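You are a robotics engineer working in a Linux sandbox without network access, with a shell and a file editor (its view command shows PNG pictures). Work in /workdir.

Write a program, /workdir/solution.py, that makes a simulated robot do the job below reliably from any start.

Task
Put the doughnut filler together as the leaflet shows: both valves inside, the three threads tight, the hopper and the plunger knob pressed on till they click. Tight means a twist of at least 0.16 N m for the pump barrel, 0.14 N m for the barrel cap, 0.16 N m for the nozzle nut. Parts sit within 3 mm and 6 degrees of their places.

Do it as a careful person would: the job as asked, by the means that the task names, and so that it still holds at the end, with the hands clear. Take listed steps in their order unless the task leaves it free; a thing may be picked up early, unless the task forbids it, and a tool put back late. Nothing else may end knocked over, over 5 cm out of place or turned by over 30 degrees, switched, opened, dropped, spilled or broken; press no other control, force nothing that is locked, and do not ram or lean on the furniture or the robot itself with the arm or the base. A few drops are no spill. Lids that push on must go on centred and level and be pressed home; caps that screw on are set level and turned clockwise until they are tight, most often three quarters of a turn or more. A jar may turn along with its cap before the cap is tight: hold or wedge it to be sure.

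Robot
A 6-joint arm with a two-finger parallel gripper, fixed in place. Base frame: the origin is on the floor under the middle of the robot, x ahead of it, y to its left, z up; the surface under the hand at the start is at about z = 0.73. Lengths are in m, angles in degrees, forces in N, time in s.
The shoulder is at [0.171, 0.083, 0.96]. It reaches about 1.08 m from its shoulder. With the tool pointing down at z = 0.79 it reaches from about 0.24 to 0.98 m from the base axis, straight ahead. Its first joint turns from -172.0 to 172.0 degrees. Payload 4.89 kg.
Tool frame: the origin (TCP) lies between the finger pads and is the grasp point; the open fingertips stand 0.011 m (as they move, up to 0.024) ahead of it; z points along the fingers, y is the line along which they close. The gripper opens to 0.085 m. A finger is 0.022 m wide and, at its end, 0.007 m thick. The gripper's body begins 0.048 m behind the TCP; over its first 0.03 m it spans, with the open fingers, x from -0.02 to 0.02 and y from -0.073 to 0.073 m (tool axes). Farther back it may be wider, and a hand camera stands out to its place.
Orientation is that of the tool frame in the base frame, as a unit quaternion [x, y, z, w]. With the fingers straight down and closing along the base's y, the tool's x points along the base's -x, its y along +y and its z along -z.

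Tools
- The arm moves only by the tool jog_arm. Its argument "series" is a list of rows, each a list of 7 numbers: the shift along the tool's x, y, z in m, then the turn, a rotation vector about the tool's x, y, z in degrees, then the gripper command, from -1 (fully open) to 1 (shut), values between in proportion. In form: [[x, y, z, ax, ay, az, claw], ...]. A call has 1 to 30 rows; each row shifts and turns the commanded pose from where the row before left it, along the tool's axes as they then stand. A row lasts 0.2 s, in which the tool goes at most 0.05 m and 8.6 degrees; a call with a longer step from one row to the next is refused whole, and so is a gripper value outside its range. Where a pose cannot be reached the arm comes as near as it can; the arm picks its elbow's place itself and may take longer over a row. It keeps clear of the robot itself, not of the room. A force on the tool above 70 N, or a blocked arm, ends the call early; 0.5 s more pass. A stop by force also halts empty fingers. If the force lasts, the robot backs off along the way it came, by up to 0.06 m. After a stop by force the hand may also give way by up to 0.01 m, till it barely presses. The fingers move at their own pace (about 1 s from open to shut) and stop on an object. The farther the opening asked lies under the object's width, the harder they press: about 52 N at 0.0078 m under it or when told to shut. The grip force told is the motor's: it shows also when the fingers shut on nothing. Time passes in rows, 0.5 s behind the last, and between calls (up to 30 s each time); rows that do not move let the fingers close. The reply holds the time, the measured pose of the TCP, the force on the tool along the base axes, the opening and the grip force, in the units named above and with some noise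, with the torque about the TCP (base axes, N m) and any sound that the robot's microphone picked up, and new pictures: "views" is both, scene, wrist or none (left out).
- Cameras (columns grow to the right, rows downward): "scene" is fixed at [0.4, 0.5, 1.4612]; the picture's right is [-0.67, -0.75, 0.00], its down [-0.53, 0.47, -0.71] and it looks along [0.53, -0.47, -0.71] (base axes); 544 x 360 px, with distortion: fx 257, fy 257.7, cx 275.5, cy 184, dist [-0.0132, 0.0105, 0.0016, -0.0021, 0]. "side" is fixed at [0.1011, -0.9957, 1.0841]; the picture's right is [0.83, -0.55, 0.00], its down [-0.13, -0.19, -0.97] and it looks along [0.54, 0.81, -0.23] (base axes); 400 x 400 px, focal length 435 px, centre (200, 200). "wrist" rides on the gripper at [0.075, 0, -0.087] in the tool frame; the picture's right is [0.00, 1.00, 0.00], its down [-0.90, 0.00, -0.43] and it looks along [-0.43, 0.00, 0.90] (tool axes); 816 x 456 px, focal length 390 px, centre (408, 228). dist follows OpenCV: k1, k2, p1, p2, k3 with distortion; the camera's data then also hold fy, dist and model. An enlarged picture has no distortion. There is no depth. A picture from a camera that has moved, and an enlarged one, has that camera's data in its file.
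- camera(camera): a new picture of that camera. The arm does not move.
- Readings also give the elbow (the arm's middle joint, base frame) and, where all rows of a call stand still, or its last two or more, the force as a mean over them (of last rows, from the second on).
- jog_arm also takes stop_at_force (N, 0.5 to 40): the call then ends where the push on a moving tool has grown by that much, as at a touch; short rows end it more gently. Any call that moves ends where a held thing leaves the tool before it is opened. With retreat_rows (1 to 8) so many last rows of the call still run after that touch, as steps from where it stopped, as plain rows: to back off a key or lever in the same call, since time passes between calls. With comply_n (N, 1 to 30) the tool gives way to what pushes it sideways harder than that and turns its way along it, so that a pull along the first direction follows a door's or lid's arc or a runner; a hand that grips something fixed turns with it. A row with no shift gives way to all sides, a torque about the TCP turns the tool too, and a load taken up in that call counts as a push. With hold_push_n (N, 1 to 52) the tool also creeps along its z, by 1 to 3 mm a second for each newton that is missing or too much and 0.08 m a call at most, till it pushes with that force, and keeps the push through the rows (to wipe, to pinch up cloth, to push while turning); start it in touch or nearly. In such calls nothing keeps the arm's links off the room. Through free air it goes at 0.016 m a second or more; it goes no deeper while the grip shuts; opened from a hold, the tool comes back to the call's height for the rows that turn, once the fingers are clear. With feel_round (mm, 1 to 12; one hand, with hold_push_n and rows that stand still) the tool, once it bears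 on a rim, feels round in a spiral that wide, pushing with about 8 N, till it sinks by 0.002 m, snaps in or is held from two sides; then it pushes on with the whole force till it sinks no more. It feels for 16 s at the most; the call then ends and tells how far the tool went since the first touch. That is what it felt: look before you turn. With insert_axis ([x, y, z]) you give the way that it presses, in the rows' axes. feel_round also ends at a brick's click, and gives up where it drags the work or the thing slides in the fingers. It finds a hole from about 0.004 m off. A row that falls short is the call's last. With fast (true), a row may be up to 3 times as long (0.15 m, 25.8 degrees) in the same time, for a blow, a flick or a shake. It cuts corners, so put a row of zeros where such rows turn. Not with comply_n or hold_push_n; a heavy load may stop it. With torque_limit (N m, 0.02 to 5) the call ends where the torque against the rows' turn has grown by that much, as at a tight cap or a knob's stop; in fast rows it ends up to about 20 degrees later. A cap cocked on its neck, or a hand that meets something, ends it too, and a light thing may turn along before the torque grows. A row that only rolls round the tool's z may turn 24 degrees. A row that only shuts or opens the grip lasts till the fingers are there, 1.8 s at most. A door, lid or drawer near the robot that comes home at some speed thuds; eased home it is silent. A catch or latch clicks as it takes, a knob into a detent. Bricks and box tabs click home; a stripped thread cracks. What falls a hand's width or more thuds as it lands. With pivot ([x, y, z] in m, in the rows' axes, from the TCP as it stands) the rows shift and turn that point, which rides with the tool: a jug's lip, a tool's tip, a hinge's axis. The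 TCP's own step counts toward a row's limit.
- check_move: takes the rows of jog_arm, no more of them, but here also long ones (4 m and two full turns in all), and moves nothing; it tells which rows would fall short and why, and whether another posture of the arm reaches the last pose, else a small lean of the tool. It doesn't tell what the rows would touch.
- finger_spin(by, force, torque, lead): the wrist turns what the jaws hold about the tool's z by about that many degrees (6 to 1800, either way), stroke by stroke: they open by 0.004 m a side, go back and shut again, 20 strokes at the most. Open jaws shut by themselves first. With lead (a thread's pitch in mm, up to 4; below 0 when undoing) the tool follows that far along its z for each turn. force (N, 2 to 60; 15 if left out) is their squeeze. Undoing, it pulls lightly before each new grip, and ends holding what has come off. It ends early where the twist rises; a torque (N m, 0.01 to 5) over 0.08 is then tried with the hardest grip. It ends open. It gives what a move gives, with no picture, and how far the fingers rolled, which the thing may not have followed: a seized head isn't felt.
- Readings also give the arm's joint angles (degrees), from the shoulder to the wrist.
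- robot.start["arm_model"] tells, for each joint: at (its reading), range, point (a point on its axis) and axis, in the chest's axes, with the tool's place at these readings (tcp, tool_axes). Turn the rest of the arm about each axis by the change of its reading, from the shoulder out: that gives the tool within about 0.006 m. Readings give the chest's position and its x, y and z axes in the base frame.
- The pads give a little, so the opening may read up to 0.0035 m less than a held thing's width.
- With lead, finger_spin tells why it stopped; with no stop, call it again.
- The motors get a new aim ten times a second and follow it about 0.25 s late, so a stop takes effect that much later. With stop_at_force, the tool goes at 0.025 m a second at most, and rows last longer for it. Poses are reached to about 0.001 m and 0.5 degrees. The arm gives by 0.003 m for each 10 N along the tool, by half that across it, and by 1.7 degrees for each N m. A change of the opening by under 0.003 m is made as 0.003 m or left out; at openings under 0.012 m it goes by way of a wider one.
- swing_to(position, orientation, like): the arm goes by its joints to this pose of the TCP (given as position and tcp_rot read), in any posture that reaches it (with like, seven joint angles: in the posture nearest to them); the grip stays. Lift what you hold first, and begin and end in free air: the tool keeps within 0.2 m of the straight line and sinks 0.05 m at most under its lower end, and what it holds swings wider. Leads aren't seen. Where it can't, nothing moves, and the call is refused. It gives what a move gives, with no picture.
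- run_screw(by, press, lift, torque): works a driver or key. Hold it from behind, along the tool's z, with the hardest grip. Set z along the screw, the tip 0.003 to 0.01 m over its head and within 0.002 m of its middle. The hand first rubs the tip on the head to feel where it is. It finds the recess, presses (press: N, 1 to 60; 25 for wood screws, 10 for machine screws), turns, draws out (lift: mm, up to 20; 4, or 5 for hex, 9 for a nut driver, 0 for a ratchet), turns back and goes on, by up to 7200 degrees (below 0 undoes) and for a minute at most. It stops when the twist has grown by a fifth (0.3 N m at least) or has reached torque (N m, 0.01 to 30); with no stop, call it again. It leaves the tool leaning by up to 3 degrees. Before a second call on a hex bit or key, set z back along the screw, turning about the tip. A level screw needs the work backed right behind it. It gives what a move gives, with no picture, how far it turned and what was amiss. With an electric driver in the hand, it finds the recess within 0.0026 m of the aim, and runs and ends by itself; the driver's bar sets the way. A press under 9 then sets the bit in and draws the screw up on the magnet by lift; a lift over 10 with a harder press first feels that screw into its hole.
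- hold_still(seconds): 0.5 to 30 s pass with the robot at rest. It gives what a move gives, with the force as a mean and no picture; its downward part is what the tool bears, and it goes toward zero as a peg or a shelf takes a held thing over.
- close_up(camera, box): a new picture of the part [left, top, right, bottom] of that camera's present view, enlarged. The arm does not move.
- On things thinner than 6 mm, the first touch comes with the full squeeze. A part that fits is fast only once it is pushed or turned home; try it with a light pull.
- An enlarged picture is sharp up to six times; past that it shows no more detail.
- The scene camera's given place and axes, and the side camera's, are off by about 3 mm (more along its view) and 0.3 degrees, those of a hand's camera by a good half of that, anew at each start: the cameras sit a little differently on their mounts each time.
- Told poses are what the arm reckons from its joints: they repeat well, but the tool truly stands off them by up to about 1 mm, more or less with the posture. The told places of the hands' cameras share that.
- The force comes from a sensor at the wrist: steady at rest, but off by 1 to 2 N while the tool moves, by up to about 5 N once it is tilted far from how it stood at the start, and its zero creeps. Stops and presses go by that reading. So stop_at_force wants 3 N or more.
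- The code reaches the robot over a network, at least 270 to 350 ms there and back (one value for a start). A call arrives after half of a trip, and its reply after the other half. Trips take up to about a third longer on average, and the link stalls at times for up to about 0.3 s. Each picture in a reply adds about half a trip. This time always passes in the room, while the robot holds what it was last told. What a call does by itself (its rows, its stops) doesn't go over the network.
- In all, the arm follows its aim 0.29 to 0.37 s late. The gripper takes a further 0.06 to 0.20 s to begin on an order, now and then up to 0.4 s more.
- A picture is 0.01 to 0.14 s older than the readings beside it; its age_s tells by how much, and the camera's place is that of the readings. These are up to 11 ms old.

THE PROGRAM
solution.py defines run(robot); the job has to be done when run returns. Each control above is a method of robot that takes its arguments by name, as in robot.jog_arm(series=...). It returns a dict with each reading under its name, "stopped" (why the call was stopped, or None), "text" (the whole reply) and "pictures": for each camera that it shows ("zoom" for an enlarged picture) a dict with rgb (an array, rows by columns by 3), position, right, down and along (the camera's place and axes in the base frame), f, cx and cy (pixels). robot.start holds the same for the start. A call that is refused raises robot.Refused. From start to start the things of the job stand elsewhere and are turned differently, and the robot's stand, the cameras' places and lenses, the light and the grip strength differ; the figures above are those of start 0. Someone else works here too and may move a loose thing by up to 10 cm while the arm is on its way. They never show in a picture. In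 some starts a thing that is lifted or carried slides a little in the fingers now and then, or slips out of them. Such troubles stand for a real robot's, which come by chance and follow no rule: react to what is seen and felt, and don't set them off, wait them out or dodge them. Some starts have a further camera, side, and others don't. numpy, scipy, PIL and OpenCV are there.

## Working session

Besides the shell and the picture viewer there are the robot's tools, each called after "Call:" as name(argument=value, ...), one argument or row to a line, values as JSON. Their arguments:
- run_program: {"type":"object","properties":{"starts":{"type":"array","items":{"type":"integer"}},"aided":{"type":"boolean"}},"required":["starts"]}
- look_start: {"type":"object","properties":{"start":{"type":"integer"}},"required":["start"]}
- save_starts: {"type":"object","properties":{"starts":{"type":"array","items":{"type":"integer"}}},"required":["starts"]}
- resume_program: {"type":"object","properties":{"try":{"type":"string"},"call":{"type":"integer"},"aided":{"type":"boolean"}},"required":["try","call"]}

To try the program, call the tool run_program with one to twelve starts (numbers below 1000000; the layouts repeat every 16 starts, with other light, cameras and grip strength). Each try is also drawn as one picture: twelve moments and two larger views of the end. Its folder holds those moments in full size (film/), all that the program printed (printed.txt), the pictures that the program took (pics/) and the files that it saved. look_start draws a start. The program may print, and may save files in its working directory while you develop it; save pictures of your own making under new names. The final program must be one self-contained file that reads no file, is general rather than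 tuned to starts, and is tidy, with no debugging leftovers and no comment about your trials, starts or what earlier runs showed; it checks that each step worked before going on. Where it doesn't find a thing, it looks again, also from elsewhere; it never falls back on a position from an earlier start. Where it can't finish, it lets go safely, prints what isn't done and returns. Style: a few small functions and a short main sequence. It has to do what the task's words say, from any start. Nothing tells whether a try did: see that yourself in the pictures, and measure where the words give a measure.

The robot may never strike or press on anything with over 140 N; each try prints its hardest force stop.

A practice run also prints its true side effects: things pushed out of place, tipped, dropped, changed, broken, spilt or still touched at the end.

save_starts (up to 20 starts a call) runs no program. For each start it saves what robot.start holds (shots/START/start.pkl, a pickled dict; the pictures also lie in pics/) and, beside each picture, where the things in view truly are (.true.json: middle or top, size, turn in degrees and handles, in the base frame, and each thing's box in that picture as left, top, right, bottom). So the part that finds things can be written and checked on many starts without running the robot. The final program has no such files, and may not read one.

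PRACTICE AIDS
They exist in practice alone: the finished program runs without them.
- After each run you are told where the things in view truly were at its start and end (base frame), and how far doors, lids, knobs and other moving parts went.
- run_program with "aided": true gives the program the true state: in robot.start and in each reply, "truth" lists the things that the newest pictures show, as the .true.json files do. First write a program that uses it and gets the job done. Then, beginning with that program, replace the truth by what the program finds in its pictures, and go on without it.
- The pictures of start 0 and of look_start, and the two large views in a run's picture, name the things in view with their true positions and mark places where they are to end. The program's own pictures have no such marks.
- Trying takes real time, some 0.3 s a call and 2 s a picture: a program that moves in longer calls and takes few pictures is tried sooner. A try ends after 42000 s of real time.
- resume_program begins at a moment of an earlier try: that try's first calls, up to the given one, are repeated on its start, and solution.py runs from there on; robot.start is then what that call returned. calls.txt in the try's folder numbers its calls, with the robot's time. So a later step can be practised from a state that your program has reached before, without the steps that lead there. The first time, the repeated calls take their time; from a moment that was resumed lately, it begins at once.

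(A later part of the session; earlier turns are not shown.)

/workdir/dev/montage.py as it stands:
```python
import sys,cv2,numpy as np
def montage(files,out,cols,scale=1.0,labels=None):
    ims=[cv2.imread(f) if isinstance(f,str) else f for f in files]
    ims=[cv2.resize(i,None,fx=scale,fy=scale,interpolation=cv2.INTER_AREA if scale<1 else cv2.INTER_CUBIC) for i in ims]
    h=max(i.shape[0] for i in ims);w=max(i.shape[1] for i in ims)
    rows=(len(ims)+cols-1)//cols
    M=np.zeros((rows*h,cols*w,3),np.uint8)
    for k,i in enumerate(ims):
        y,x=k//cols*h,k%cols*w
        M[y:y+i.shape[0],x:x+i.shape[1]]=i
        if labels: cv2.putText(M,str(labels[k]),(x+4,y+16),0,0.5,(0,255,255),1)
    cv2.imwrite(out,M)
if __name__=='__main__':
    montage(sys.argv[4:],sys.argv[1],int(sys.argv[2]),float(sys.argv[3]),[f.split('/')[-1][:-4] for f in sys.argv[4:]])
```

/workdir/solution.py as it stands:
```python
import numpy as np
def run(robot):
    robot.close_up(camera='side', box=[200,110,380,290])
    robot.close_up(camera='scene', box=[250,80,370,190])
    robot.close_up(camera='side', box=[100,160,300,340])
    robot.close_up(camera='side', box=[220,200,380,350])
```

View /workdir/tmp/m_scene.png

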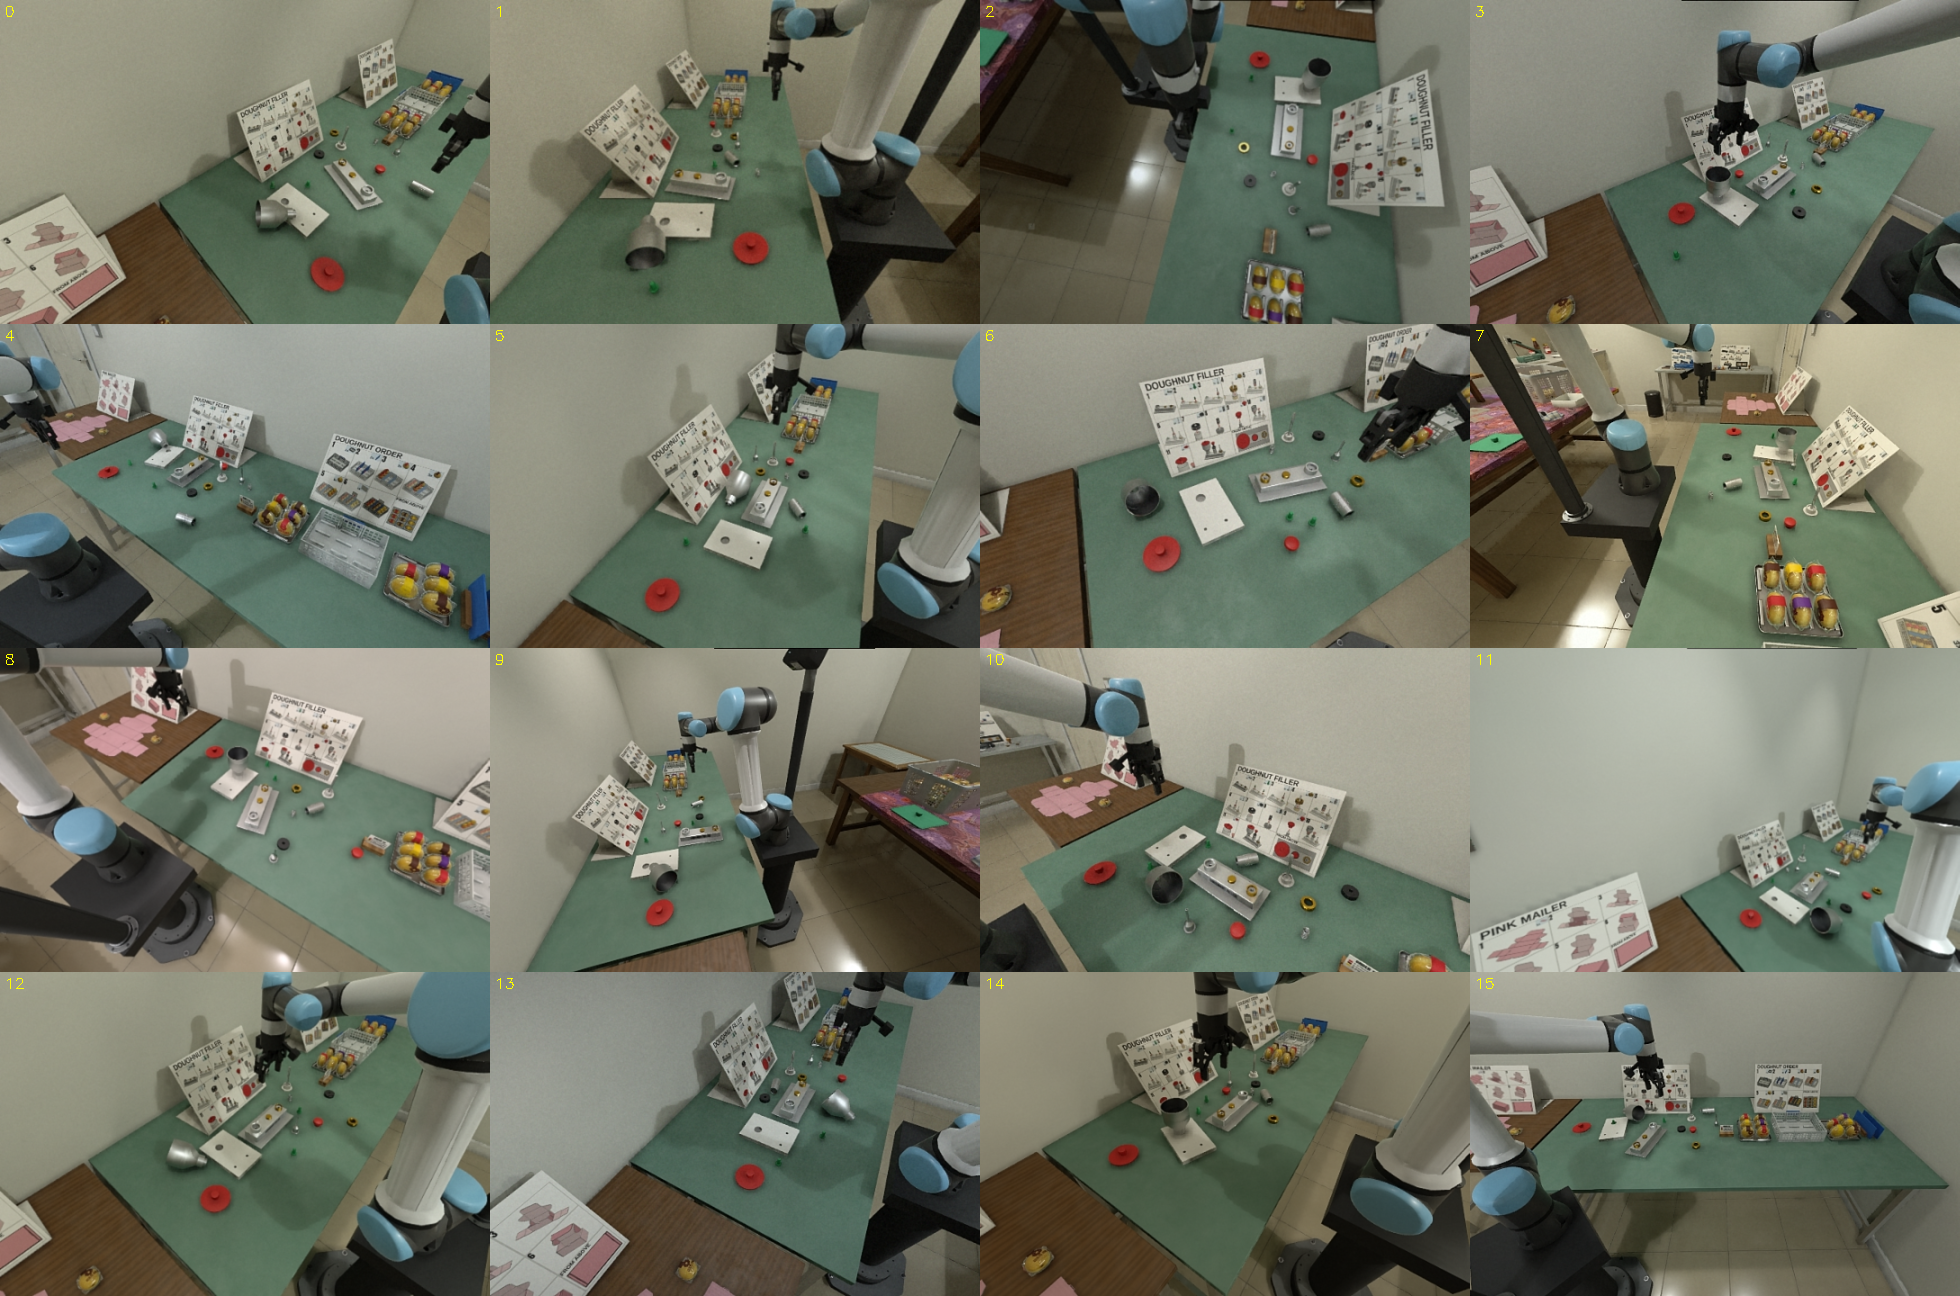

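View /workdir/tmp/m_wrist.png

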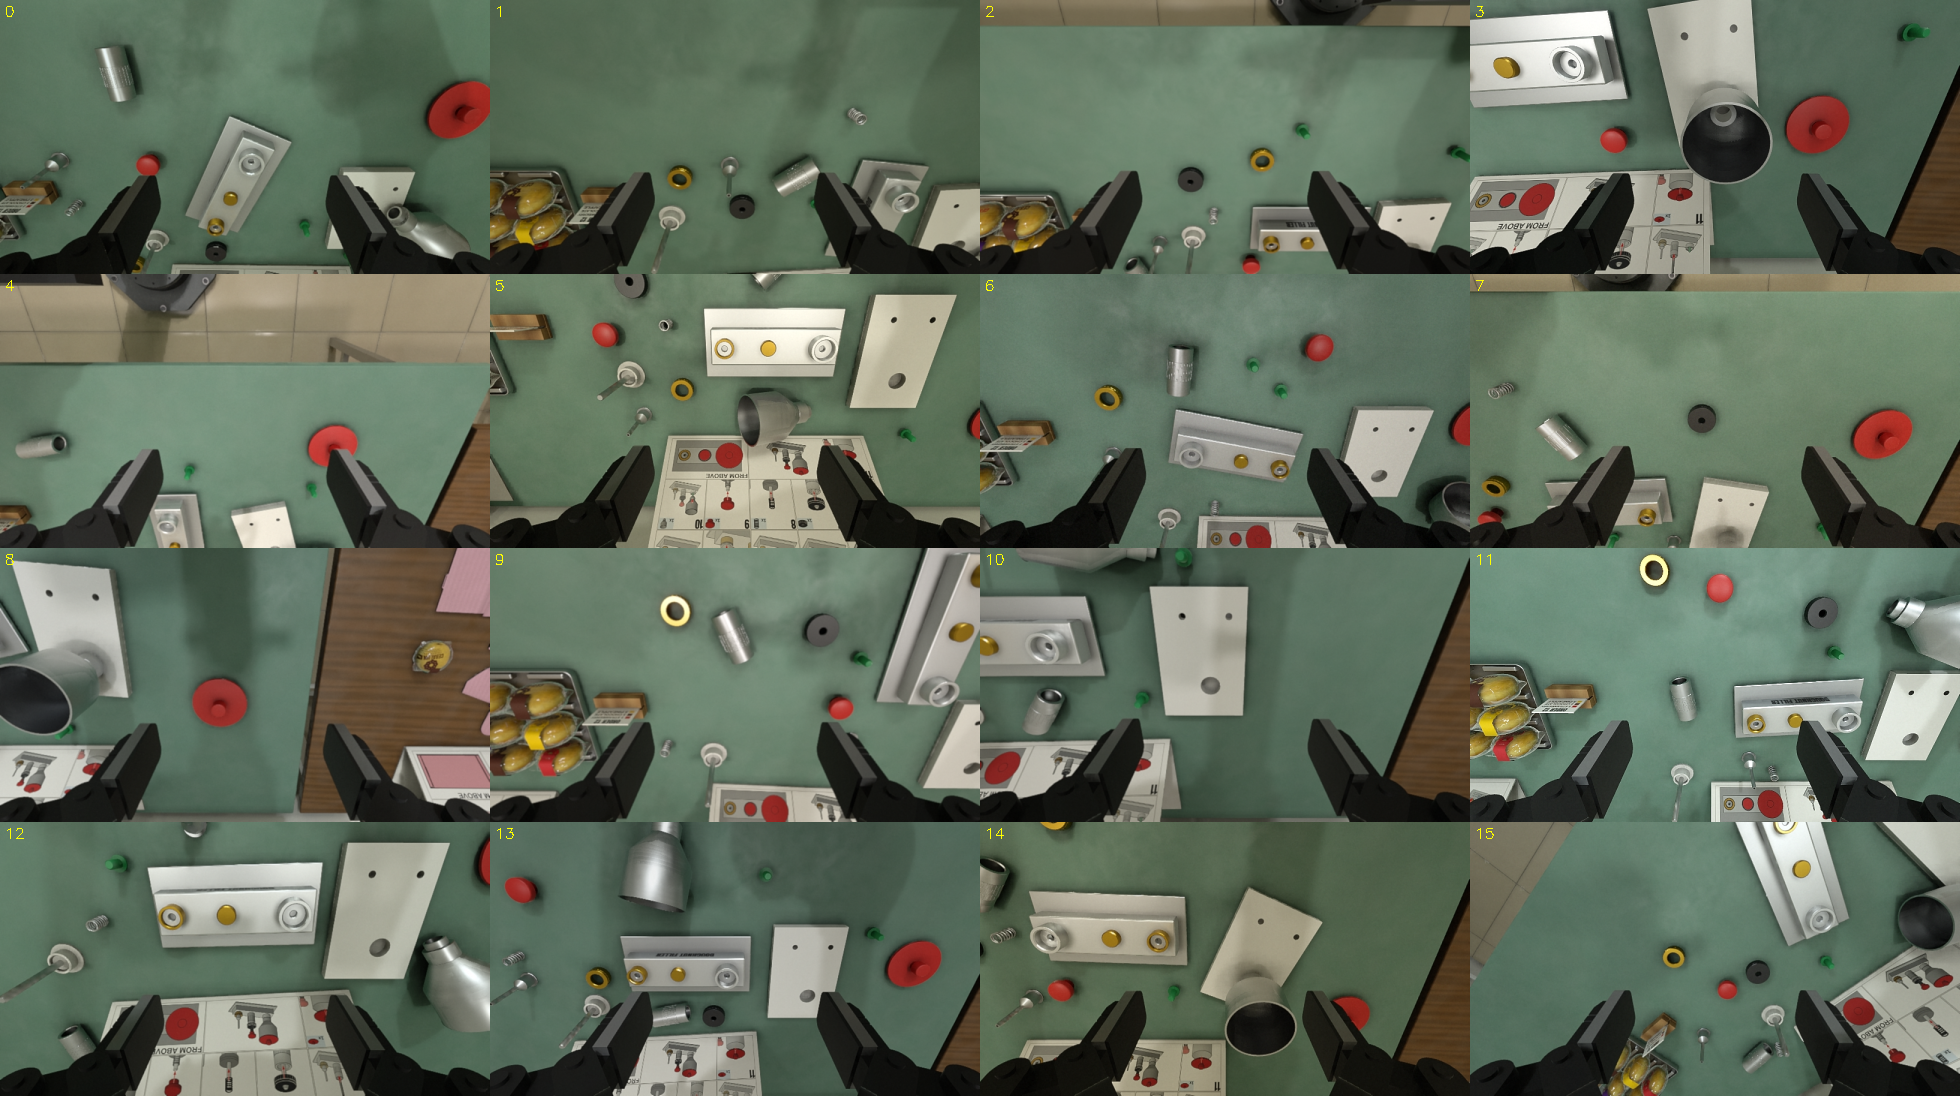

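```bash
cd /workdir; ls runs/002_start0 runs/002_start0/pics; cat runs/002_start0/calls.txt; cat runs/002_start0/pics/001*.json; python3 - <<'E'
import json,pickle
R={}
for i in range(16):
    d=pickle.load(open(f'shots/{i}/start.pkl','rb'))
    T={}
    for c in d['pictures']:
        for t in json.load(open(f'shots/{i}/pics/000_{c}.true.json'))['things']:
            T[(t['name'],tuple(t['centre']))]=t
    for k,t in sorted(T.items()):
        R.setdefault(t['name'],[]).append((i,t))
for n,l in R.items():
    print(n,l[0][1]['size'], set(tuple(t['size']) for i,t in l) if len(set(tuple(t['size']) for i,t in l))>1 else '')
    print('   ',' | '.join(f"{i}:{t['centre'][0]:.2f},{t['centre'][1]:.2f},{t['centre'][2]:.3f} {t['yaw']:.0f}"+(f"/{t['tilt']}" if t['tilt'] else '') for i,t in l))
E
```

```text
runs/002_start0:
calls.txt
film
film.png
pics
printed.txt
solution.py

runs/002_start0/pics:
000_scene.json
000_scene.png
000_side.json
000_side.png
000_wrist.json
000_wrist.png
001_zoom.json
001_zoom.png
002_zoom.json
002_zoom.png
003_zoom.json
003_zoom.png
004_zoom.json
004_zoom.png
1 0.2 s close_up
2 0.7 s close_up
3 1.3 s close_up
4 1.8 s close_up
{"position": [0.1011, -0.9957, 1.0841], "right": [0.8327, -0.5537, 0.0], "down": [-0.1295, -0.1948, -0.9723], "along": [0.5384, 0.8096, -0.2339], "f": 966.5, "cx": 0.0, "cy": 200.0, "age_s": 0.067}barrel cap [0.048, 0.048, 0.016] 
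    0:0.77,-0.27,0.738 102 | 1:0.57,-0.37,0.738 145 | 2:0.45,-0.47,0.738 174 | 3:0.39,-0.04,0.738 39 | 4:0.59,0.05,0.738 161 | 5:0.48,-0.42,0.738 -150 | 6:0.88,-0.15,0.738 -116 | 7:0.38,0.33,0.738 28 | 8:0.43,-0.42,0.738 -4 | 9:0.42,-0.34,0.738 -29 | 10:0.78,-0.56,0.738 105 | 11:0.40,-0.28,0.738 -4 | 12:0.53,-0.48,0.738 144 | 13:0.70,-0.14,0.738 4 | 14:0.66,-0.42,0.738 105 | 15:0.75,0.17,0.738 130
filler base [0.24, 0.12, 0.061] 
    0:0.58,-0.23,0.760 -24 | 1:0.59,-0.12,0.760 -6 | 2:0.58,-0.23,0.760 -90 | 3:0.57,-0.11,0.760 -87 | 4:0.71,0.18,0.760 1 | 5:0.58,-0.18,0.760 -90 | 6:0.73,0.11,0.760 78 | 7:0.58,0.14,0.760 93 | 8:0.53,-0.25,0.760 13 | 9:0.42,-0.16,0.760 178 | 10:0.57,-0.24,0.760 -90 | 11:0.58,-0.29,0.760 -86 | 12:0.64,-0.12,0.760 -88 | 13:0.58,-0.18,0.760 -90 | 14:0.63,-0.16,0.760 88 | 15:0.56,0.22,0.760 -152
filling nozzle [0.032, 0.032, 0.084] 
    0:0.53,-0.55,0.772 -78 | 1:0.48,-0.39,0.772 97 | 2:0.62,-0.55,0.772 135 | 3:0.78,-0.35,0.772 -167 | 4:0.79,-0.09,0.772 175 | 5:0.72,-0.44,0.772 -171 | 6:0.75,-0.12,0.772 139 | 7:0.70,0.26,0.772 -166 | 8:0.36,-0.42,0.772 -45 | 9:0.63,-0.25,0.772 32 | 10:0.40,-0.23,0.772 16 | 11:0.71,-0.37,0.772 92 | 12:0.53,-0.17,0.772 151 | 13:0.61,-0.51,0.772 63 | 14:0.76,-0.34,0.772 162 | 15:0.92,0.05,0.772 -86
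hopper [0.094, 0.092, 0.131] 
    0:0.67,0.13,0.776 142/82 | 1:0.68,0.15,0.776 -160/90 | 2:0.65,-0.01,0.802 -86 | 3:0.64,0.15,0.802 -82 | 4:0.79,0.51,0.775 166/84 | 5:0.70,-0.17,0.770 -2/68 | 6:0.88,0.57,0.770 -78/68 | 7:0.67,0.38,0.802 -101 | 8:0.65,-0.07,0.802 -95 | 9:0.61,0.08,0.775 -147/84 | 10:0.44,-0.07,0.770 -12/68 | 11:0.41,-0.11,0.770 160/68 | 12:0.73,0.22,0.770 124/68 | 13:0.39,-0.20,0.770 78/68 | 14:0.72,0.07,0.802 -114 | 15:0.61,0.49,0.775 15/80
hopper lid [0.098, 0.098, 0.034] 
    0:0.43,0.15,0.747 -16 | 1:0.40,0.13,0.747 -122 | 2:0.42,0.13,0.747 -74 | 3:0.67,0.30,0.747 -106 | 4:0.45,0.53,0.747 29 | 5:0.73,0.29,0.747 -71 | 6:0.68,0.56,0.747 145 | 7:0.41,0.65,0.747 7 | 8:0.73,0.14,0.747 -145 | 9:0.61,0.23,0.747 -71 | 10:0.35,0.14,0.747 -99 | 11:0.65,0.13,0.747 120 | 12:0.56,0.26,0.747 -52 | 13:0.58,0.25,0.747 162 | 14:0.81,0.26,0.747 179 | 15:0.35,0.60,0.747 43
nozzle nut [0.042, 0.042, 0.016] 
    0:0.81,-0.46,0.738 -2 | 1:0.50,-0.48,0.738 -124 | 2:0.41,-0.34,0.738 144 | 3:0.41,-0.21,0.738 -92 | 4:0.66,0.02,0.738 91 | 5:0.66,-0.35,0.738 -61 | 6:0.63,-0.11,0.738 19 | 7:0.54,-0.08,0.738 -6 | 8:0.72,-0.35,0.738 -121 | 9:0.39,-0.56,0.738 -173 | 10:0.66,-0.46,0.738 -10 | 11:0.34,-0.54,0.738 167 | 12:0.37,-0.37,0.738 109 | 13:0.61,-0.37,0.738 -88 | 14:0.46,-0.21,0.738 -111 | 15:0.71,0.00,0.738 153
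piston [0.026, 0.026, 0.115] 
    0:0.73,-0.40,0.791 -105 | 1:0.60,-0.51,0.791 -80 | 2:0.60,-0.47,0.791 -114 | 3:0.64,-0.30,0.791 -107 | 4:0.76,0.01,0.791 -104 | 5:0.64,-0.45,0.791 -69 | 6:0.93,-0.03,0.791 -123 | 7:0.71,-0.04,0.791 -98 | 8:0.77,-0.48,0.791 -71 | 9:0.66,-0.51,0.791 -99 | 10:0.70,-0.38,0.791 -113 | 11:0.75,-0.52,0.791 -52 | 12:0.72,-0.40,0.791 -88 | 13:0.68,-0.39,0.791 -88 | 14:0.71,-0.51,0.791 -87 | 15:0.86,0.21,0.791 -31
plunger knob [0.04, 0.04, 0.029] 
    0:0.53,-0.38,0.744 149 | 1:0.63,-0.59,0.744 -139 | 2:0.68,-0.34,0.744 -8 | 3:0.69,-0.02,0.744 180 | 4:0.83,0.06,0.744 -172 | 5:0.56,-0.47,0.744 102 | 6:0.54,0.24,0.744 -51 | 7:0.61,-0.12,0.744 -79 | 8:0.54,-0.67,0.744 -34 | 9:0.55,-0.29,0.744 129 | 10:0.47,-0.35,0.744 178 | 11:0.36,-0.44,0.744 -131 | 12:0.47,-0.26,0.744 180 | 13:0.43,-0.44,0.744 -65 | 14:0.74,-0.27,0.744 58 | 15:0.78,0.11,0.744 8
pump barrel [0.038, 0.038, 0.075] 
    0:0.37,-0.40,0.749 -177/90 | 1:0.49,-0.28,0.749 -53/90 | 2:0.71,-0.60,0.749 18/90 | 3:0.51,-0.42,0.749 149/90 | 4:0.45,-0.06,0.749 100/90 | 5:0.45,-0.19,0.749 135/90 | 6:0.58,0.02,0.749 -8/90 | 7:0.41,0.09,0.749 30/90 | 8:0.64,-0.46,0.749 -36/90 | 9:0.42,-0.47,0.749 -156/90 | 10:0.69,-0.23,0.749 143/90 | 11:0.55,-0.51,0.749 -171/90 | 12:0.90,-0.42,0.749 -166/90 | 13:0.69,-0.23,0.749 -78/90 | 14:0.55,-0.33,0.749 -43/90 | 15:0.98,0.18,0.749 -127/90
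return spring [0.018, 0.018, 0.03] 
    0:0.63,-0.55,0.745 -73 | 1:0.38,-0.20,0.745 36 | 2:0.54,-0.43,0.745 -17 | 3:0.54,-0.31,0.745 46 | 4:0.77,-0.15,0.745 63 | 5:0.55,-0.37,0.745 165 | 6:0.89,0.07,0.745 60 | 7:0.33,0.01,0.745 -136 | 8:0.58,-0.39,0.745 -114 | 9:0.64,-0.60,0.745 -167 | 10:0.57,-0.49,0.745 -139 | 11:0.74,-0.32,0.745 -140 | 12:0.66,-0.32,0.745 -37 | 13:0.56,-0.51,0.745 -19 | 14:0.63,-0.34,0.745 17 | 15:0.96,0.24,0.745 23
valve [0.022, 0.022, 0.036] 
    0:0.69,-0.08,0.748 26 | 0:0.78,0.03,0.748 116 | 1:0.56,-0.23,0.748 -6 | 1:0.62,0.26,0.748 168 | 2:0.35,-0.27,0.748 -141 | 2:0.39,0.01,0.748 29 | 3:0.46,-0.11,0.748 112 | 3:0.53,0.40,0.748 141 | 4:0.51,0.23,0.748 -25 | 4:0.56,0.50,0.748 148 | 5:0.40,-0.11,0.748 109 | 5:0.76,0.11,0.748 -167 | 6:0.57,0.14,0.748 47 | 6:0.61,0.19,0.748 -71 | 7:0.65,0.59,0.748 -20 | 7:0.68,0.13,0.748 96 | 8:0.72,-0.23,0.748 157 | 8:0.78,-0.15,0.748 -143 | 9:0.46,-0.27,0.748 150 | 9:0.71,-0.18,0.748 -26 | 10:0.46,0.02,0.748 104 | 10:0.67,-0.06,0.748 -112 | 11:0.46,-0.24,0.748 -66 | 11:0.73,-0.16,0.748 115 | 12:0.46,-0.06,0.748 -4 | 12:0.57,-0.28,0.748 36 | 13:0.41,-0.04,0.748 -146 | 13:0.51,0.16,0.748 124 | 14:0.74,-0.07,0.748 -66 | 14:0.77,-0.16,0.748 -14 | 15:0.50,0.49,0.752 -94 | 15:0.72,0.30,0.748 -46
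order ticket [0.07, 0.002, 0.062] 
    1:0.55,-0.62,0.769 -90 | 9:0.55,-0.67,0.769 -90 | 11:0.55,-0.72,0.769 -90
piston holder [0.052, 0.052, 0.022] 
    1:0.60,-0.51,0.741 -80 | 2:0.60,-0.47,0.741 -114 | 5:0.64,-0.45,0.741 -69 | 9:0.66,-0.51,0.741 -99 | 12:0.72,-0.40,0.741 -88
ticket holder [0.078, 0.04, 0.024] 
    1:0.55,-0.62,0.742 -90 | 9:0.55,-0.67,0.742 -90 | 11:0.55,-0.72,0.742 -90
draining board [0.13, 0.2, 0.018] 
    3:0.59,0.14,0.739 -82 | 5:0.60,0.04,0.739 -90 | 7:0.63,0.38,0.739 -101 | 8:0.61,-0.08,0.739 -95 | 10:0.60,0.04,0.739 -90 | 12:0.65,0.09,0.739 -90 | 13:0.60,0.04,0.739 -90 | 14:0.67,0.08,0.739 -114
leaflet [0.42, 0.193, 0.265] 
    3:0.85,-0.07,0.863 -88 | 5:0.87,-0.18,0.863 -90 | 12:0.89,-0.13,0.863 -86
mini chocolate doughnut [0.051, 0.051, 0.029] 
    8:0.64,0.48,0.744 -90
sealed chocolate doughnut [0.072, 0.041, 0.072] 
    9:0.52,-0.78,0.770 -90
```

```bash
cd /workdir; cat > dev/lib0.py <<'E'
import numpy as np
from scipy.spatial.transform import Rotation as Rot

def unit(v):
    v=np.asarray(v,float); return v/np.linalg.norm(v)

def down(yaw=0.0, pitch=0.0):
    """yaw 0: camera on the robot's side; pitch>0 leans the fingers away from the camera side's robot"""
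    R0=np.array([[-1,0,0],[0,1,0],[0,0,-1.]])
    return Rot.from_euler('z',yaw,degrees=True).as_matrix()@Rot.from_euler('y',-pitch,degrees=True).as_matrix()@R0

class Arm:
    def __init__(s,robot):
        s.r=robot; s.take(robot.start); s.claw=-1.0
    def take(s,rep):
        s.rep=rep
        if 'position' in rep:
            s.p=np.array(rep['position'],float); s.R=Rot.from_quat(rep['tcp_rot']).as_matrix()
        return rep
    def rows(s,poses,step=0.045,ang=8.0,claw=None):
        claw=s.claw if claw is None else claw
        p,R=s.p,s.R; out=[]
        for q,Q in poses:
            q=np.asarray(q,float); rv=Rot.from_matrix(R.T@Q).as_rotvec()
            n=max(1,int(np.ceil(max(np.linalg.norm(q-p)/step,np.degrees(np.linalg.norm(rv))/ang))))
            for k in range(n):
                Rk=R@Rot.from_rotvec(rv*k/n).as_matrix()
                out.append([*map(float,Rk.T@(q-p)/n),*map(float,np.degrees(rv)/n),claw])
            p,R=q,Q
        return out
    def go(s,p=None,R=None,step=0.045,ang=8.0,still=0,claw=None,**kw):
        if claw is not None: s.claw=claw
        rows=s.rows([(s.p if p is None else p,s.R if R is None else R)],step,ang)+[[0]*6+[s.claw]]*still
        while rows:
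            rep=s.take(s.r.jog_arm(series=rows[:30],**(kw if len(rows)<=30 else {k:v for k,v in kw.items() if k!='views'})))
            rows=rows[30:]
            if rep['stopped']: break
        return rep
    def grip(s,width):
        s.claw=float(np.clip(1-2*width/0.085,-1,1))
        return s.take(s.r.jog_arm(series=[[0]*6+[s.claw]]))
    def look_at(s,target,dist,yaw,pitch):
        R=down(yaw,pitch)
        cam=np.array([0.075,0,-0.087]); along=np.array([-0.428,0,0.9037])
        return np.asarray(target)-R@(cam+dist*along),R
E
cat > dev/e1.py <<'E'
def run(robot):
    a=Arm(robot)
    p,R=a.look_at([0.85,-0.18,0.87],0.36,0,25)
    print(p)
    rep=a.go(p,R,views='wrist')
    print(rep['text'])
    print({k:v for k,v in rep.items() if k not in('pictures','text')})
    for y in (0,130):
      for x in (130,320,500):
        robot.close_up(camera='wrist',box=[x,y+40,x+260,y+40+146])
    for tgt in ([0.87,-0.05,0.93],[0.87,-0.18,0.93],[0.87,-0.31,0.93],[0.82,-0.31,0.82],[0.82,-0.18,0.82],[0.82,-0.05,0.82]):
        p,R=a.look_at(tgt,0.22,0,25)
        rep=a.go(p,R)
        robot.close_up(camera='wrist',box=[208,60,608,330])
E
cat dev/lib0.py dev/e1.py > solution.py
```

```text
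(no output)
```

Call:
run_program(
  starts=[13],
)

```text
start 13: the program ran to its end; ended at 19 s after 19 calls; force stops 0; side effects: none; picture: runs/003_start13/film.png
truly, at the start (base frame, m): filler base middle [0.578, -0.185, 0.76], turned -90.0 degrees; valve middle [0.411, -0.044, 0.748], turned -146.0 degrees; valve middle [0.512, 0.156, 0.748], turned 124.0 degrees; piston middle [0.677, -0.389, 0.791], turned -88.0 degrees; return spring middle [0.561, -0.51, 0.745], turned -19.0 degrees; filling nozzle middle [0.614, -0.512, 0.772], turned 63.0 degrees; hopper lid middle [0.576, 0.251, 0.747], turned 162.0 degrees; pump barrel middle [0.69, -0.228, 0.749], turned -78.0 degrees; barrel cap middle [0.702, -0.14, 0.738], turned 4.0 degrees; plunger knob middle [0.435, -0.443, 0.744], turned -65.0 degrees; nozzle nut middle [0.606, -0.366, 0.738], turned -88.0 degrees; hopper middle [0.389, -0.203, 0.77], turned 78.0 degrees; draining board middle [0.598, 0.04, 0.739], turned -90.0 degrees
truly, at the end (base frame, m): filler base middle [0.578, -0.185, 0.76], turned -90.0 degrees; valve middle [0.411, -0.044, 0.748], turned -146.0 degrees; valve middle [0.512, 0.156, 0.748], turned 124.0 degrees; piston middle [0.677, -0.389, 0.791], turned -88.0 degrees; return spring middle [0.561, -0.51, 0.745], turned -19.0 degrees; filling nozzle middle [0.614, -0.512, 0.772], turned 63.0 degrees; hopper lid middle [0.576, 0.251, 0.747], turned 162.0 degrees; pump barrel middle [0.69, -0.228, 0.749], turned -78.0 degrees; barrel cap middle [0.702, -0.14, 0.738], turned 4.0 degrees; plunger knob middle [0.435, -0.443, 0.744], turned -65.0 degrees; nozzle nut middle [0.606, -0.366, 0.738], turned -88.0 degrees; hopper middle [0.389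, -0.203, 0.77], turned 78.0 degrees; leaflet middle [0.859, -0.249, 0.863], turned -86.0 degrees; draining board middle [0.598, 0.04, 0.739], turned -90.0 degrees; piston holder middle [0.677, -0.389, 0.741], turned -88.0 degrees
[ 0.67760572 -0.18        1.0525815 ]
time: 2.1
position: [0.6778, -0.1803, 1.053]
tcp_rot: [-0.001, 0.977, 0.001, 0.214]
force: [-1.5, 0.2, -1.0]
ft_torque: [-0.1, -0.28, -0.08]
opening: 0.0851
finger_force: 0.1
joint angles: [-33.5, 9.7, 0.0, 101.5, 132.2, 76.5, -31.1]
elbow: [0.124, -0.0339, 1.379]
joints allow a turn about the tool's z of: [200.0, -140.0]
chest position: [-0.0, -0.0, 0.9599]
chest axes: [[1.0, 0.0, 0.0], [0.0, 1.0, 0.0001], [0.0, -0.0001, 1.0]]
{'stopped': None, 'time': 2.1, 'position': [0.6778, -0.1803, 1.053], 'tcp_rot': [-0.001, 0.977, 0.001, 0.214], 'force': [-1.5, 0.2, -1.0], 'ft_torque': [-0.1, -0.28, -0.08], 'opening': 0.0851, 'finger_force': 0.1, 'joint angles': [-33.5, 9.7, 0.0, 101.5, 132.2, 76.5, -31.1], 'elbow': [0.124, -0.0339, 1.379], "joints allow a turn about the tool's z of": [200.0, -140.0], 'chest position': [-0.0, -0.0, 0.9599], 'chest axes': [[1.0, 0.0, 0.0], [0.0, 1.0, 0.0001], [0.0, -0.0001, 1.0]]}
```

```bash
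cd /workdir; ls runs/003_start13/pics | grep png | tr '\n' ' '; python3 - <<'E'
import cv2,glob
f=sorted(glob.glob('runs/003_start13/pics/*_wrist.png'))[-1]
im=cv2.imread(f); cv2.imwrite('tmp/a.png',cv2.resize(im[::-1,::-1],None,fx=2,fy=2,interpolation=cv2.INTER_CUBIC))
fs=sorted(glob.glob('runs/003_start13/pics/*_zoom.png'))
import sys; sys.path.insert(0,'dev')
from montage import *
montage([cv2.imread(f)[::-1,::-1].copy() for f in fs[6:]],'tmp/b.png',2,1.0)
E
```

```text
000_scene.png 000_side.png 000_wrist.png 001_wrist.png 002_zoom.png 003_zoom.png 004_zoom.png 005_zoom.png 006_zoom.png 007_zoom.png 010_zoom.png 012_zoom.png 015_zoom.png 017_zoom.png 019_zoom.png 022_zoom.png 
```

View /workdir/tmp/b.png

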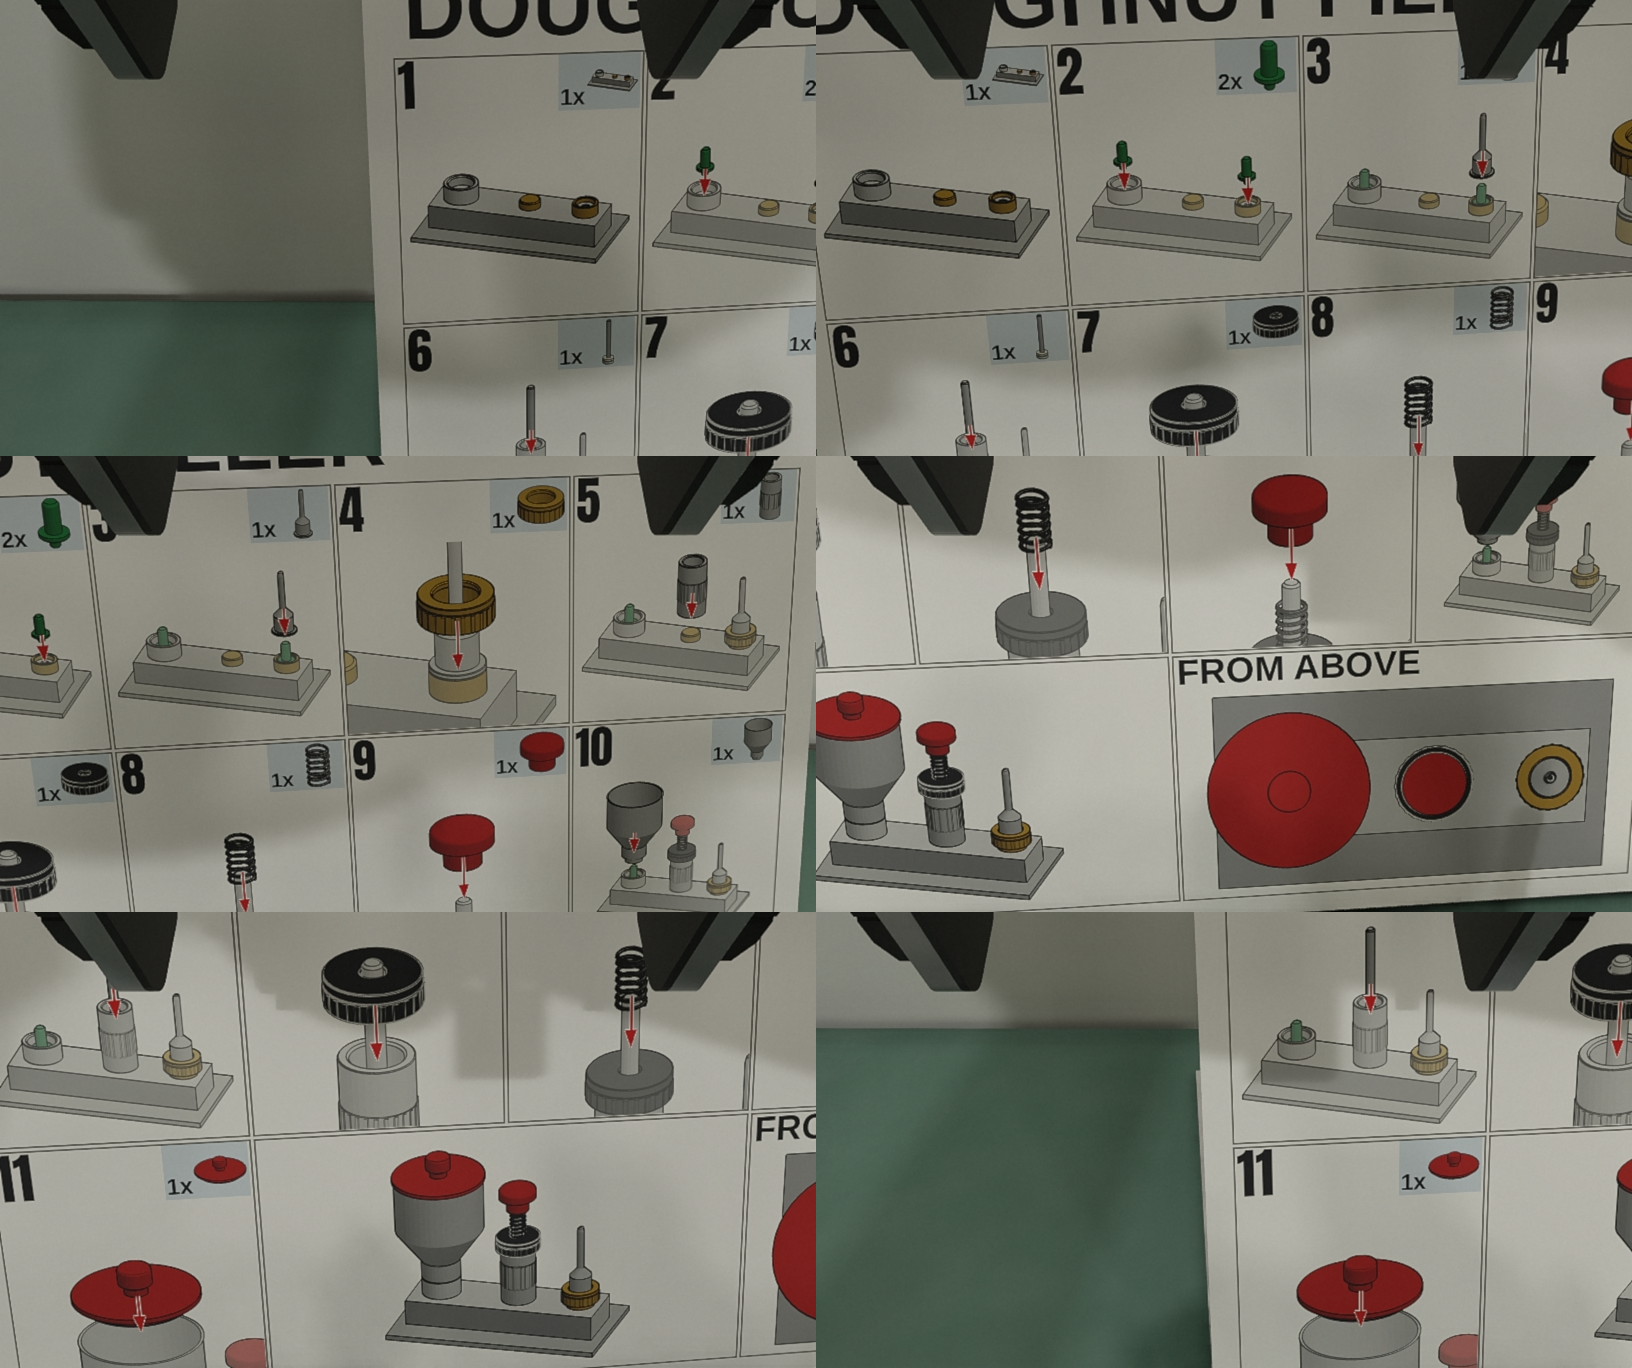

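```bash
cd /workdir
cat >> dev/lib0.py <<'E'

def project(pic,P):
    d=np.asarray(P,float)-pic['position']
    z=d@pic['along']
    return np.stack([pic['cx']+pic['f']*(d@pic['right'])/z,pic['cy']+pic['f']*(d@pic['down'])/z],-1)
def truth(rep,name):
    return [t for t in rep['truth'] if t['name']==name]
E
cat > dev/e2.py <<'E'
import pickle
def run(robot):
    a=Arm(robot)
    T=robot.start['truth']
    if isinstance(T,dict): print(T.keys())
    print(T)
    out=[]
    seen=set()
    for t in T:
        if t['name'] in seen or t['name'] in ('leaflet','order ticket','ticket holder'): continue
        seen.add(t['name'])
        c=np.array(t['centre']); size=max(t['size'])
        yaw=np.degrees(np.arctan2(c[1],c[0]-0.06))
        for pitch,d in ((-25.3,0.26),(35,0.27)):
            if pitch>0 and c[0]<0.5: yaw2=yaw+90 if c[1]<0 else yaw-90
            else: yaw2=yaw
            p,R=a.look_at(c,d+(0.05 if size>0.1 else 0),yaw2,pitch)
            a.go([a.p[0],a.p[1],0.98]); a.go([p[0],p[1],0.98],R); rep=a.go(p,R)
            h=min(228,390*size/d*0.62+8); w=h*816/456
            z=robot.close_up(camera='wrist',box=[408-w,228-h,408+w,228+h])
            pic=z['pictures']['zoom']
            out.append((t,pitch,pic))
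            print(t['name'],pitch,rep['stopped'],np.round(a.p-p,4))
    pickle.dump(out,open('parts.pkl','wb'))
E
cat dev/lib0.py dev/e2.py > solution.py
```

```text
(no output)
```

Call:
run_program(
  starts=[14],
  aided=true,
)

```text
start 14: the program ran to its end; ended at 147 s after 96 calls; force stops 0; side effects: none; picture: runs/004_start14/film.png
truly, at the start (base frame, m): filler base middle [0.626, -0.16, 0.76], turned 88.0 degrees; valve middle [0.743, -0.071, 0.748], turned -66.0 degrees; valve middle [0.769, -0.161, 0.748], turned -14.0 degrees; piston middle [0.715, -0.507, 0.791], turned -87.0 degrees; return spring middle [0.632, -0.338, 0.745], turned 17.0 degrees; filling nozzle middle [0.761, -0.343, 0.772], turned 162.0 degrees; hopper lid middle [0.806, 0.259, 0.747], turned 179.0 degrees; pump barrel middle [0.552, -0.332, 0.749], turned -43.0 degrees; barrel cap middle [0.655, -0.422, 0.738], turned 105.0 degrees; plunger knob middle [0.736, -0.272, 0.744], turned 58.0 degrees; nozzle nut middle [0.459, -0.206, 0.738], turned -111.0 degrees; hopper middle [0.72, 0.071, 0.802], turned -114.0 degrees; draining board middle [0.674, 0.079, 0.739], turned -114.0 degrees
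truly, at the end (base frame, m): filler base middle [0.626, -0.16, 0.76], turned 88.0 degrees; valve middle [0.743, -0.071, 0.748], turned -66.0 degrees; valve middle [0.769, -0.161, 0.748], turned -14.0 degrees; piston middle [0.715, -0.507, 0.791], turned -87.0 degrees; filling nozzle middle [0.761, -0.343, 0.772], turned 162.0 degrees; hopper lid middle [0.806, 0.259, 0.747], turned 179.0 degrees; pump barrel middle [0.552, -0.332, 0.749], turned -43.0 degrees; barrel cap middle [0.655, -0.422, 0.738], turned 105.0 degrees; plunger knob middle [0.736, -0.272, 0.744], turned 58.0 degrees; nozzle nut middle [0.459, -0.206, 0.738], turned -111.0 degrees; hopper middle [0.72, 0.071, 0.802], turned -114.0 degrees; draining board middle [0.674, 0.079, 0.739], turned -114.0 degrees
1], 'size': [0.026, 0.026, 0.115], 'yaw': -87.0, 'tilt': 0, 'foot_top_z': [0.734, 0.849]}, {'name': 'return spring', 'centre': [0.632, -0.338, 0.745], 'size': [0.018, 0.018, 0.03], 'yaw': 17.0, 'tilt': 0, 'foot_top_z': [0.73, 0.76]}, {'name': 'filling nozzle', 'centre': [0.761, -0.343, 0.772], 'size': [0.032, 0.032, 0.084], 'yaw': 162.0, 'tilt': 0, 'foot_top_z': [0.73, 0.814]}, {'name': 'hopper lid', 'centre': [0.806, 0.259, 0.747], 'size': [0.098, 0.098, 0.034], 'yaw': 179.0, 'tilt': 0, 'foot_top_z': [0.73, 0.764]}, {'name': 'pump barrel', 'centre': [0.552, -0.332, 0.749], 'size': [0.038, 0.038, 0.075], 'yaw': -43.0, 'tilt': 90, 'foot_top_z': [0.73, 0.768]}, {'name': 'barrel cap', 'centre': [0.655, -0.422, 0.738], 'size': [0.048, 0.048, 0.016], 'yaw': 105.0, 'tilt': 0, 'foot_top_z': [0.73, 0.746]}, {'name': 'plunger knob', 'centre': [0.736, -0.272, 0.744], 'size': [0.04, 0.04, 0.029], 'yaw': 58.0, 'tilt': 0, 'foot_top_z': [0.73, 0.759]}, {'name': 'nozzle nut', 'centre': [0.459, -0.206, 0.738],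 'size': [0.042, 0.042, 0.016], 'yaw': -111.0, 'tilt': 0, 'foot_top_z': [0.73, 0.746]}, {'name': 'hopper', 'centre': [0.72, 0.071, 0.802], 'size': [0.094, 0.092, 0.131], 'yaw': -114.0, 'tilt': 0, 'foot_top_z': [0.737, 0.868]}, {'name': 'draining board', 'centre': [0.674, 0.079, 0.739], 'size': [0.13, 0.2, 0.018], 'yaw': -114.0, 'tilt': 0, 'foot_top_z': [0.73, 0.748]}]
filler base -25.3 None [ 0.0003 -0.0005  0.0003]
filler base 35 None [-0.0001 -0.0002  0.0002]
valve -25.3 None [-0.0003 -0.0008  0.0003]
valve 35 None [-0.0001  0.0006 -0.0008]
piston -25.3 None [-0.0178  0.0677 -0.0107]
piston 35 None [ 0.0002 -0.0005 -0.0003]
return spring -25.3 None [-0.0007  0.0001 -0.001 ]
return spring 35 None [-0.0006 -0.0002 -0.0003]
filling nozzle -25.3 None [-0.0207  0.0075  0.0482]
filling nozzle 35 None [ 0.0005  0.0001 -0.0004]
hopper lid -25.3 None [-0.0169 -0.0425  0.0725]
hopper lid 35 None [-0.0008 -0.0012 -0.0002]
pump barrel -25.3 None [ 0.0007 -0.0003 -0.0004]
pump barrel 35 None [-0.      0.0004  0.0004]
barrel cap -25.3 None [-0.0002 -0.0003  0.0001]
barrel cap 35 None [-0.0003 -0.0005 -0.    ]
plunger knob -25.3 None [-0.0003  0.0002  0.0011]
plunger knob 35 None [-0.0003  0.0002 -0.0001]
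nozzle nut -25.3 None [ 0.0001 -0.0012 -0.0003]
nozzle nut 35 None [ 0.0002  0.001  -0.0002]
hopper -25.3 None [-0.     -0.0002 -0.0003]
hopper 35 None [ 0.0003 -0.0002  0.0007]
draining board -25.3 None [-0.0005  0.0002  0.    ]
draining board 35 None [-0.0003 -0.0005  0.0003]
```

```bash
cd /workdir; cat > dev/rect.py <<'E'
import numpy as np,cv2,pickle,sys
sys.path.insert(0,'dev')
from lib0 import *
from montage import montage
def plane(pic,o,ex,ey,hw,hh,n=600,grid=True):
    s=2*max(hw,hh)/n
    X,Y=np.meshgrid(np.arange(-hw,hw,s),np.arange(hh,-hh,-s))
    P=o+X[...,None]*ex+Y[...,None]*ey
    uv=project(pic,P).astype(np.float32)-0.5
    im=cv2.remap(pic['rgb'][...,::-1].copy(),uv[...,0],uv[...,1],cv2.INTER_CUBIC)
    return im,s
def ticks(im,s,hw,hh,zoff=0):
    st=5 if hw<0.04 else 10
    for k in range(-200,200,st):
        x=int(round((k*1e-3+hw)/s))
        if 0<=x<im.shape[1]:
            cv2.line(im,(x,im.shape[0]-8),(x,im.shape[0]),(0,255,255)); cv2.line(im,(x,0),(x,8),(0,255,255)); cv2.putText(im,str(k),(x-8,im.shape[0]-11),0,0.35,(0,255,255))
        y=int(round((hh-(k*1e-3-zoff))/s))
        if 0<=y<im.shape[0]:
            cv2.line(im,(0,y),(8,y),(0,255,255)); cv2.line(im,(im.shape[1]-8,y),(im.shape[1],y),(0,255,255)); cv2.putText(im,str(k),(10,y+4),0,0.35,(0,255,255))
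if __name__=='__main__':
    out=pickle.load(open(sys.argv[1],'rb'))
    S=[];Tp=[]
    for t,pitch,pic in out:
        c=np.array(t['centre']); h=max(t['size'])*0.72
        ex=pic['right']*[1,1,0]; ex=unit(ex)
        if pitch>0:
            im,s=plane(pic,c,ex,np.array([0,0,1.]),h,h,480); ticks(im,s,h,h,c[2]-t['foot_top_z'][0]); S.append(im)
        else:
            o=c.copy(); o[2]=t['foot_top_z'][1]
            im,s=plane(pic,o,ex,np.cross([0,0,1.],ex),h,h,480); ticks(im,s,h,h); Tp.append(im)
    montage(S,'tmp/a.png',4); montage(Tp,'tmp/b.png',4)
E
python3 dev/rect.py runs/004_start14/parts.pkl
```

```text
(no output)
```

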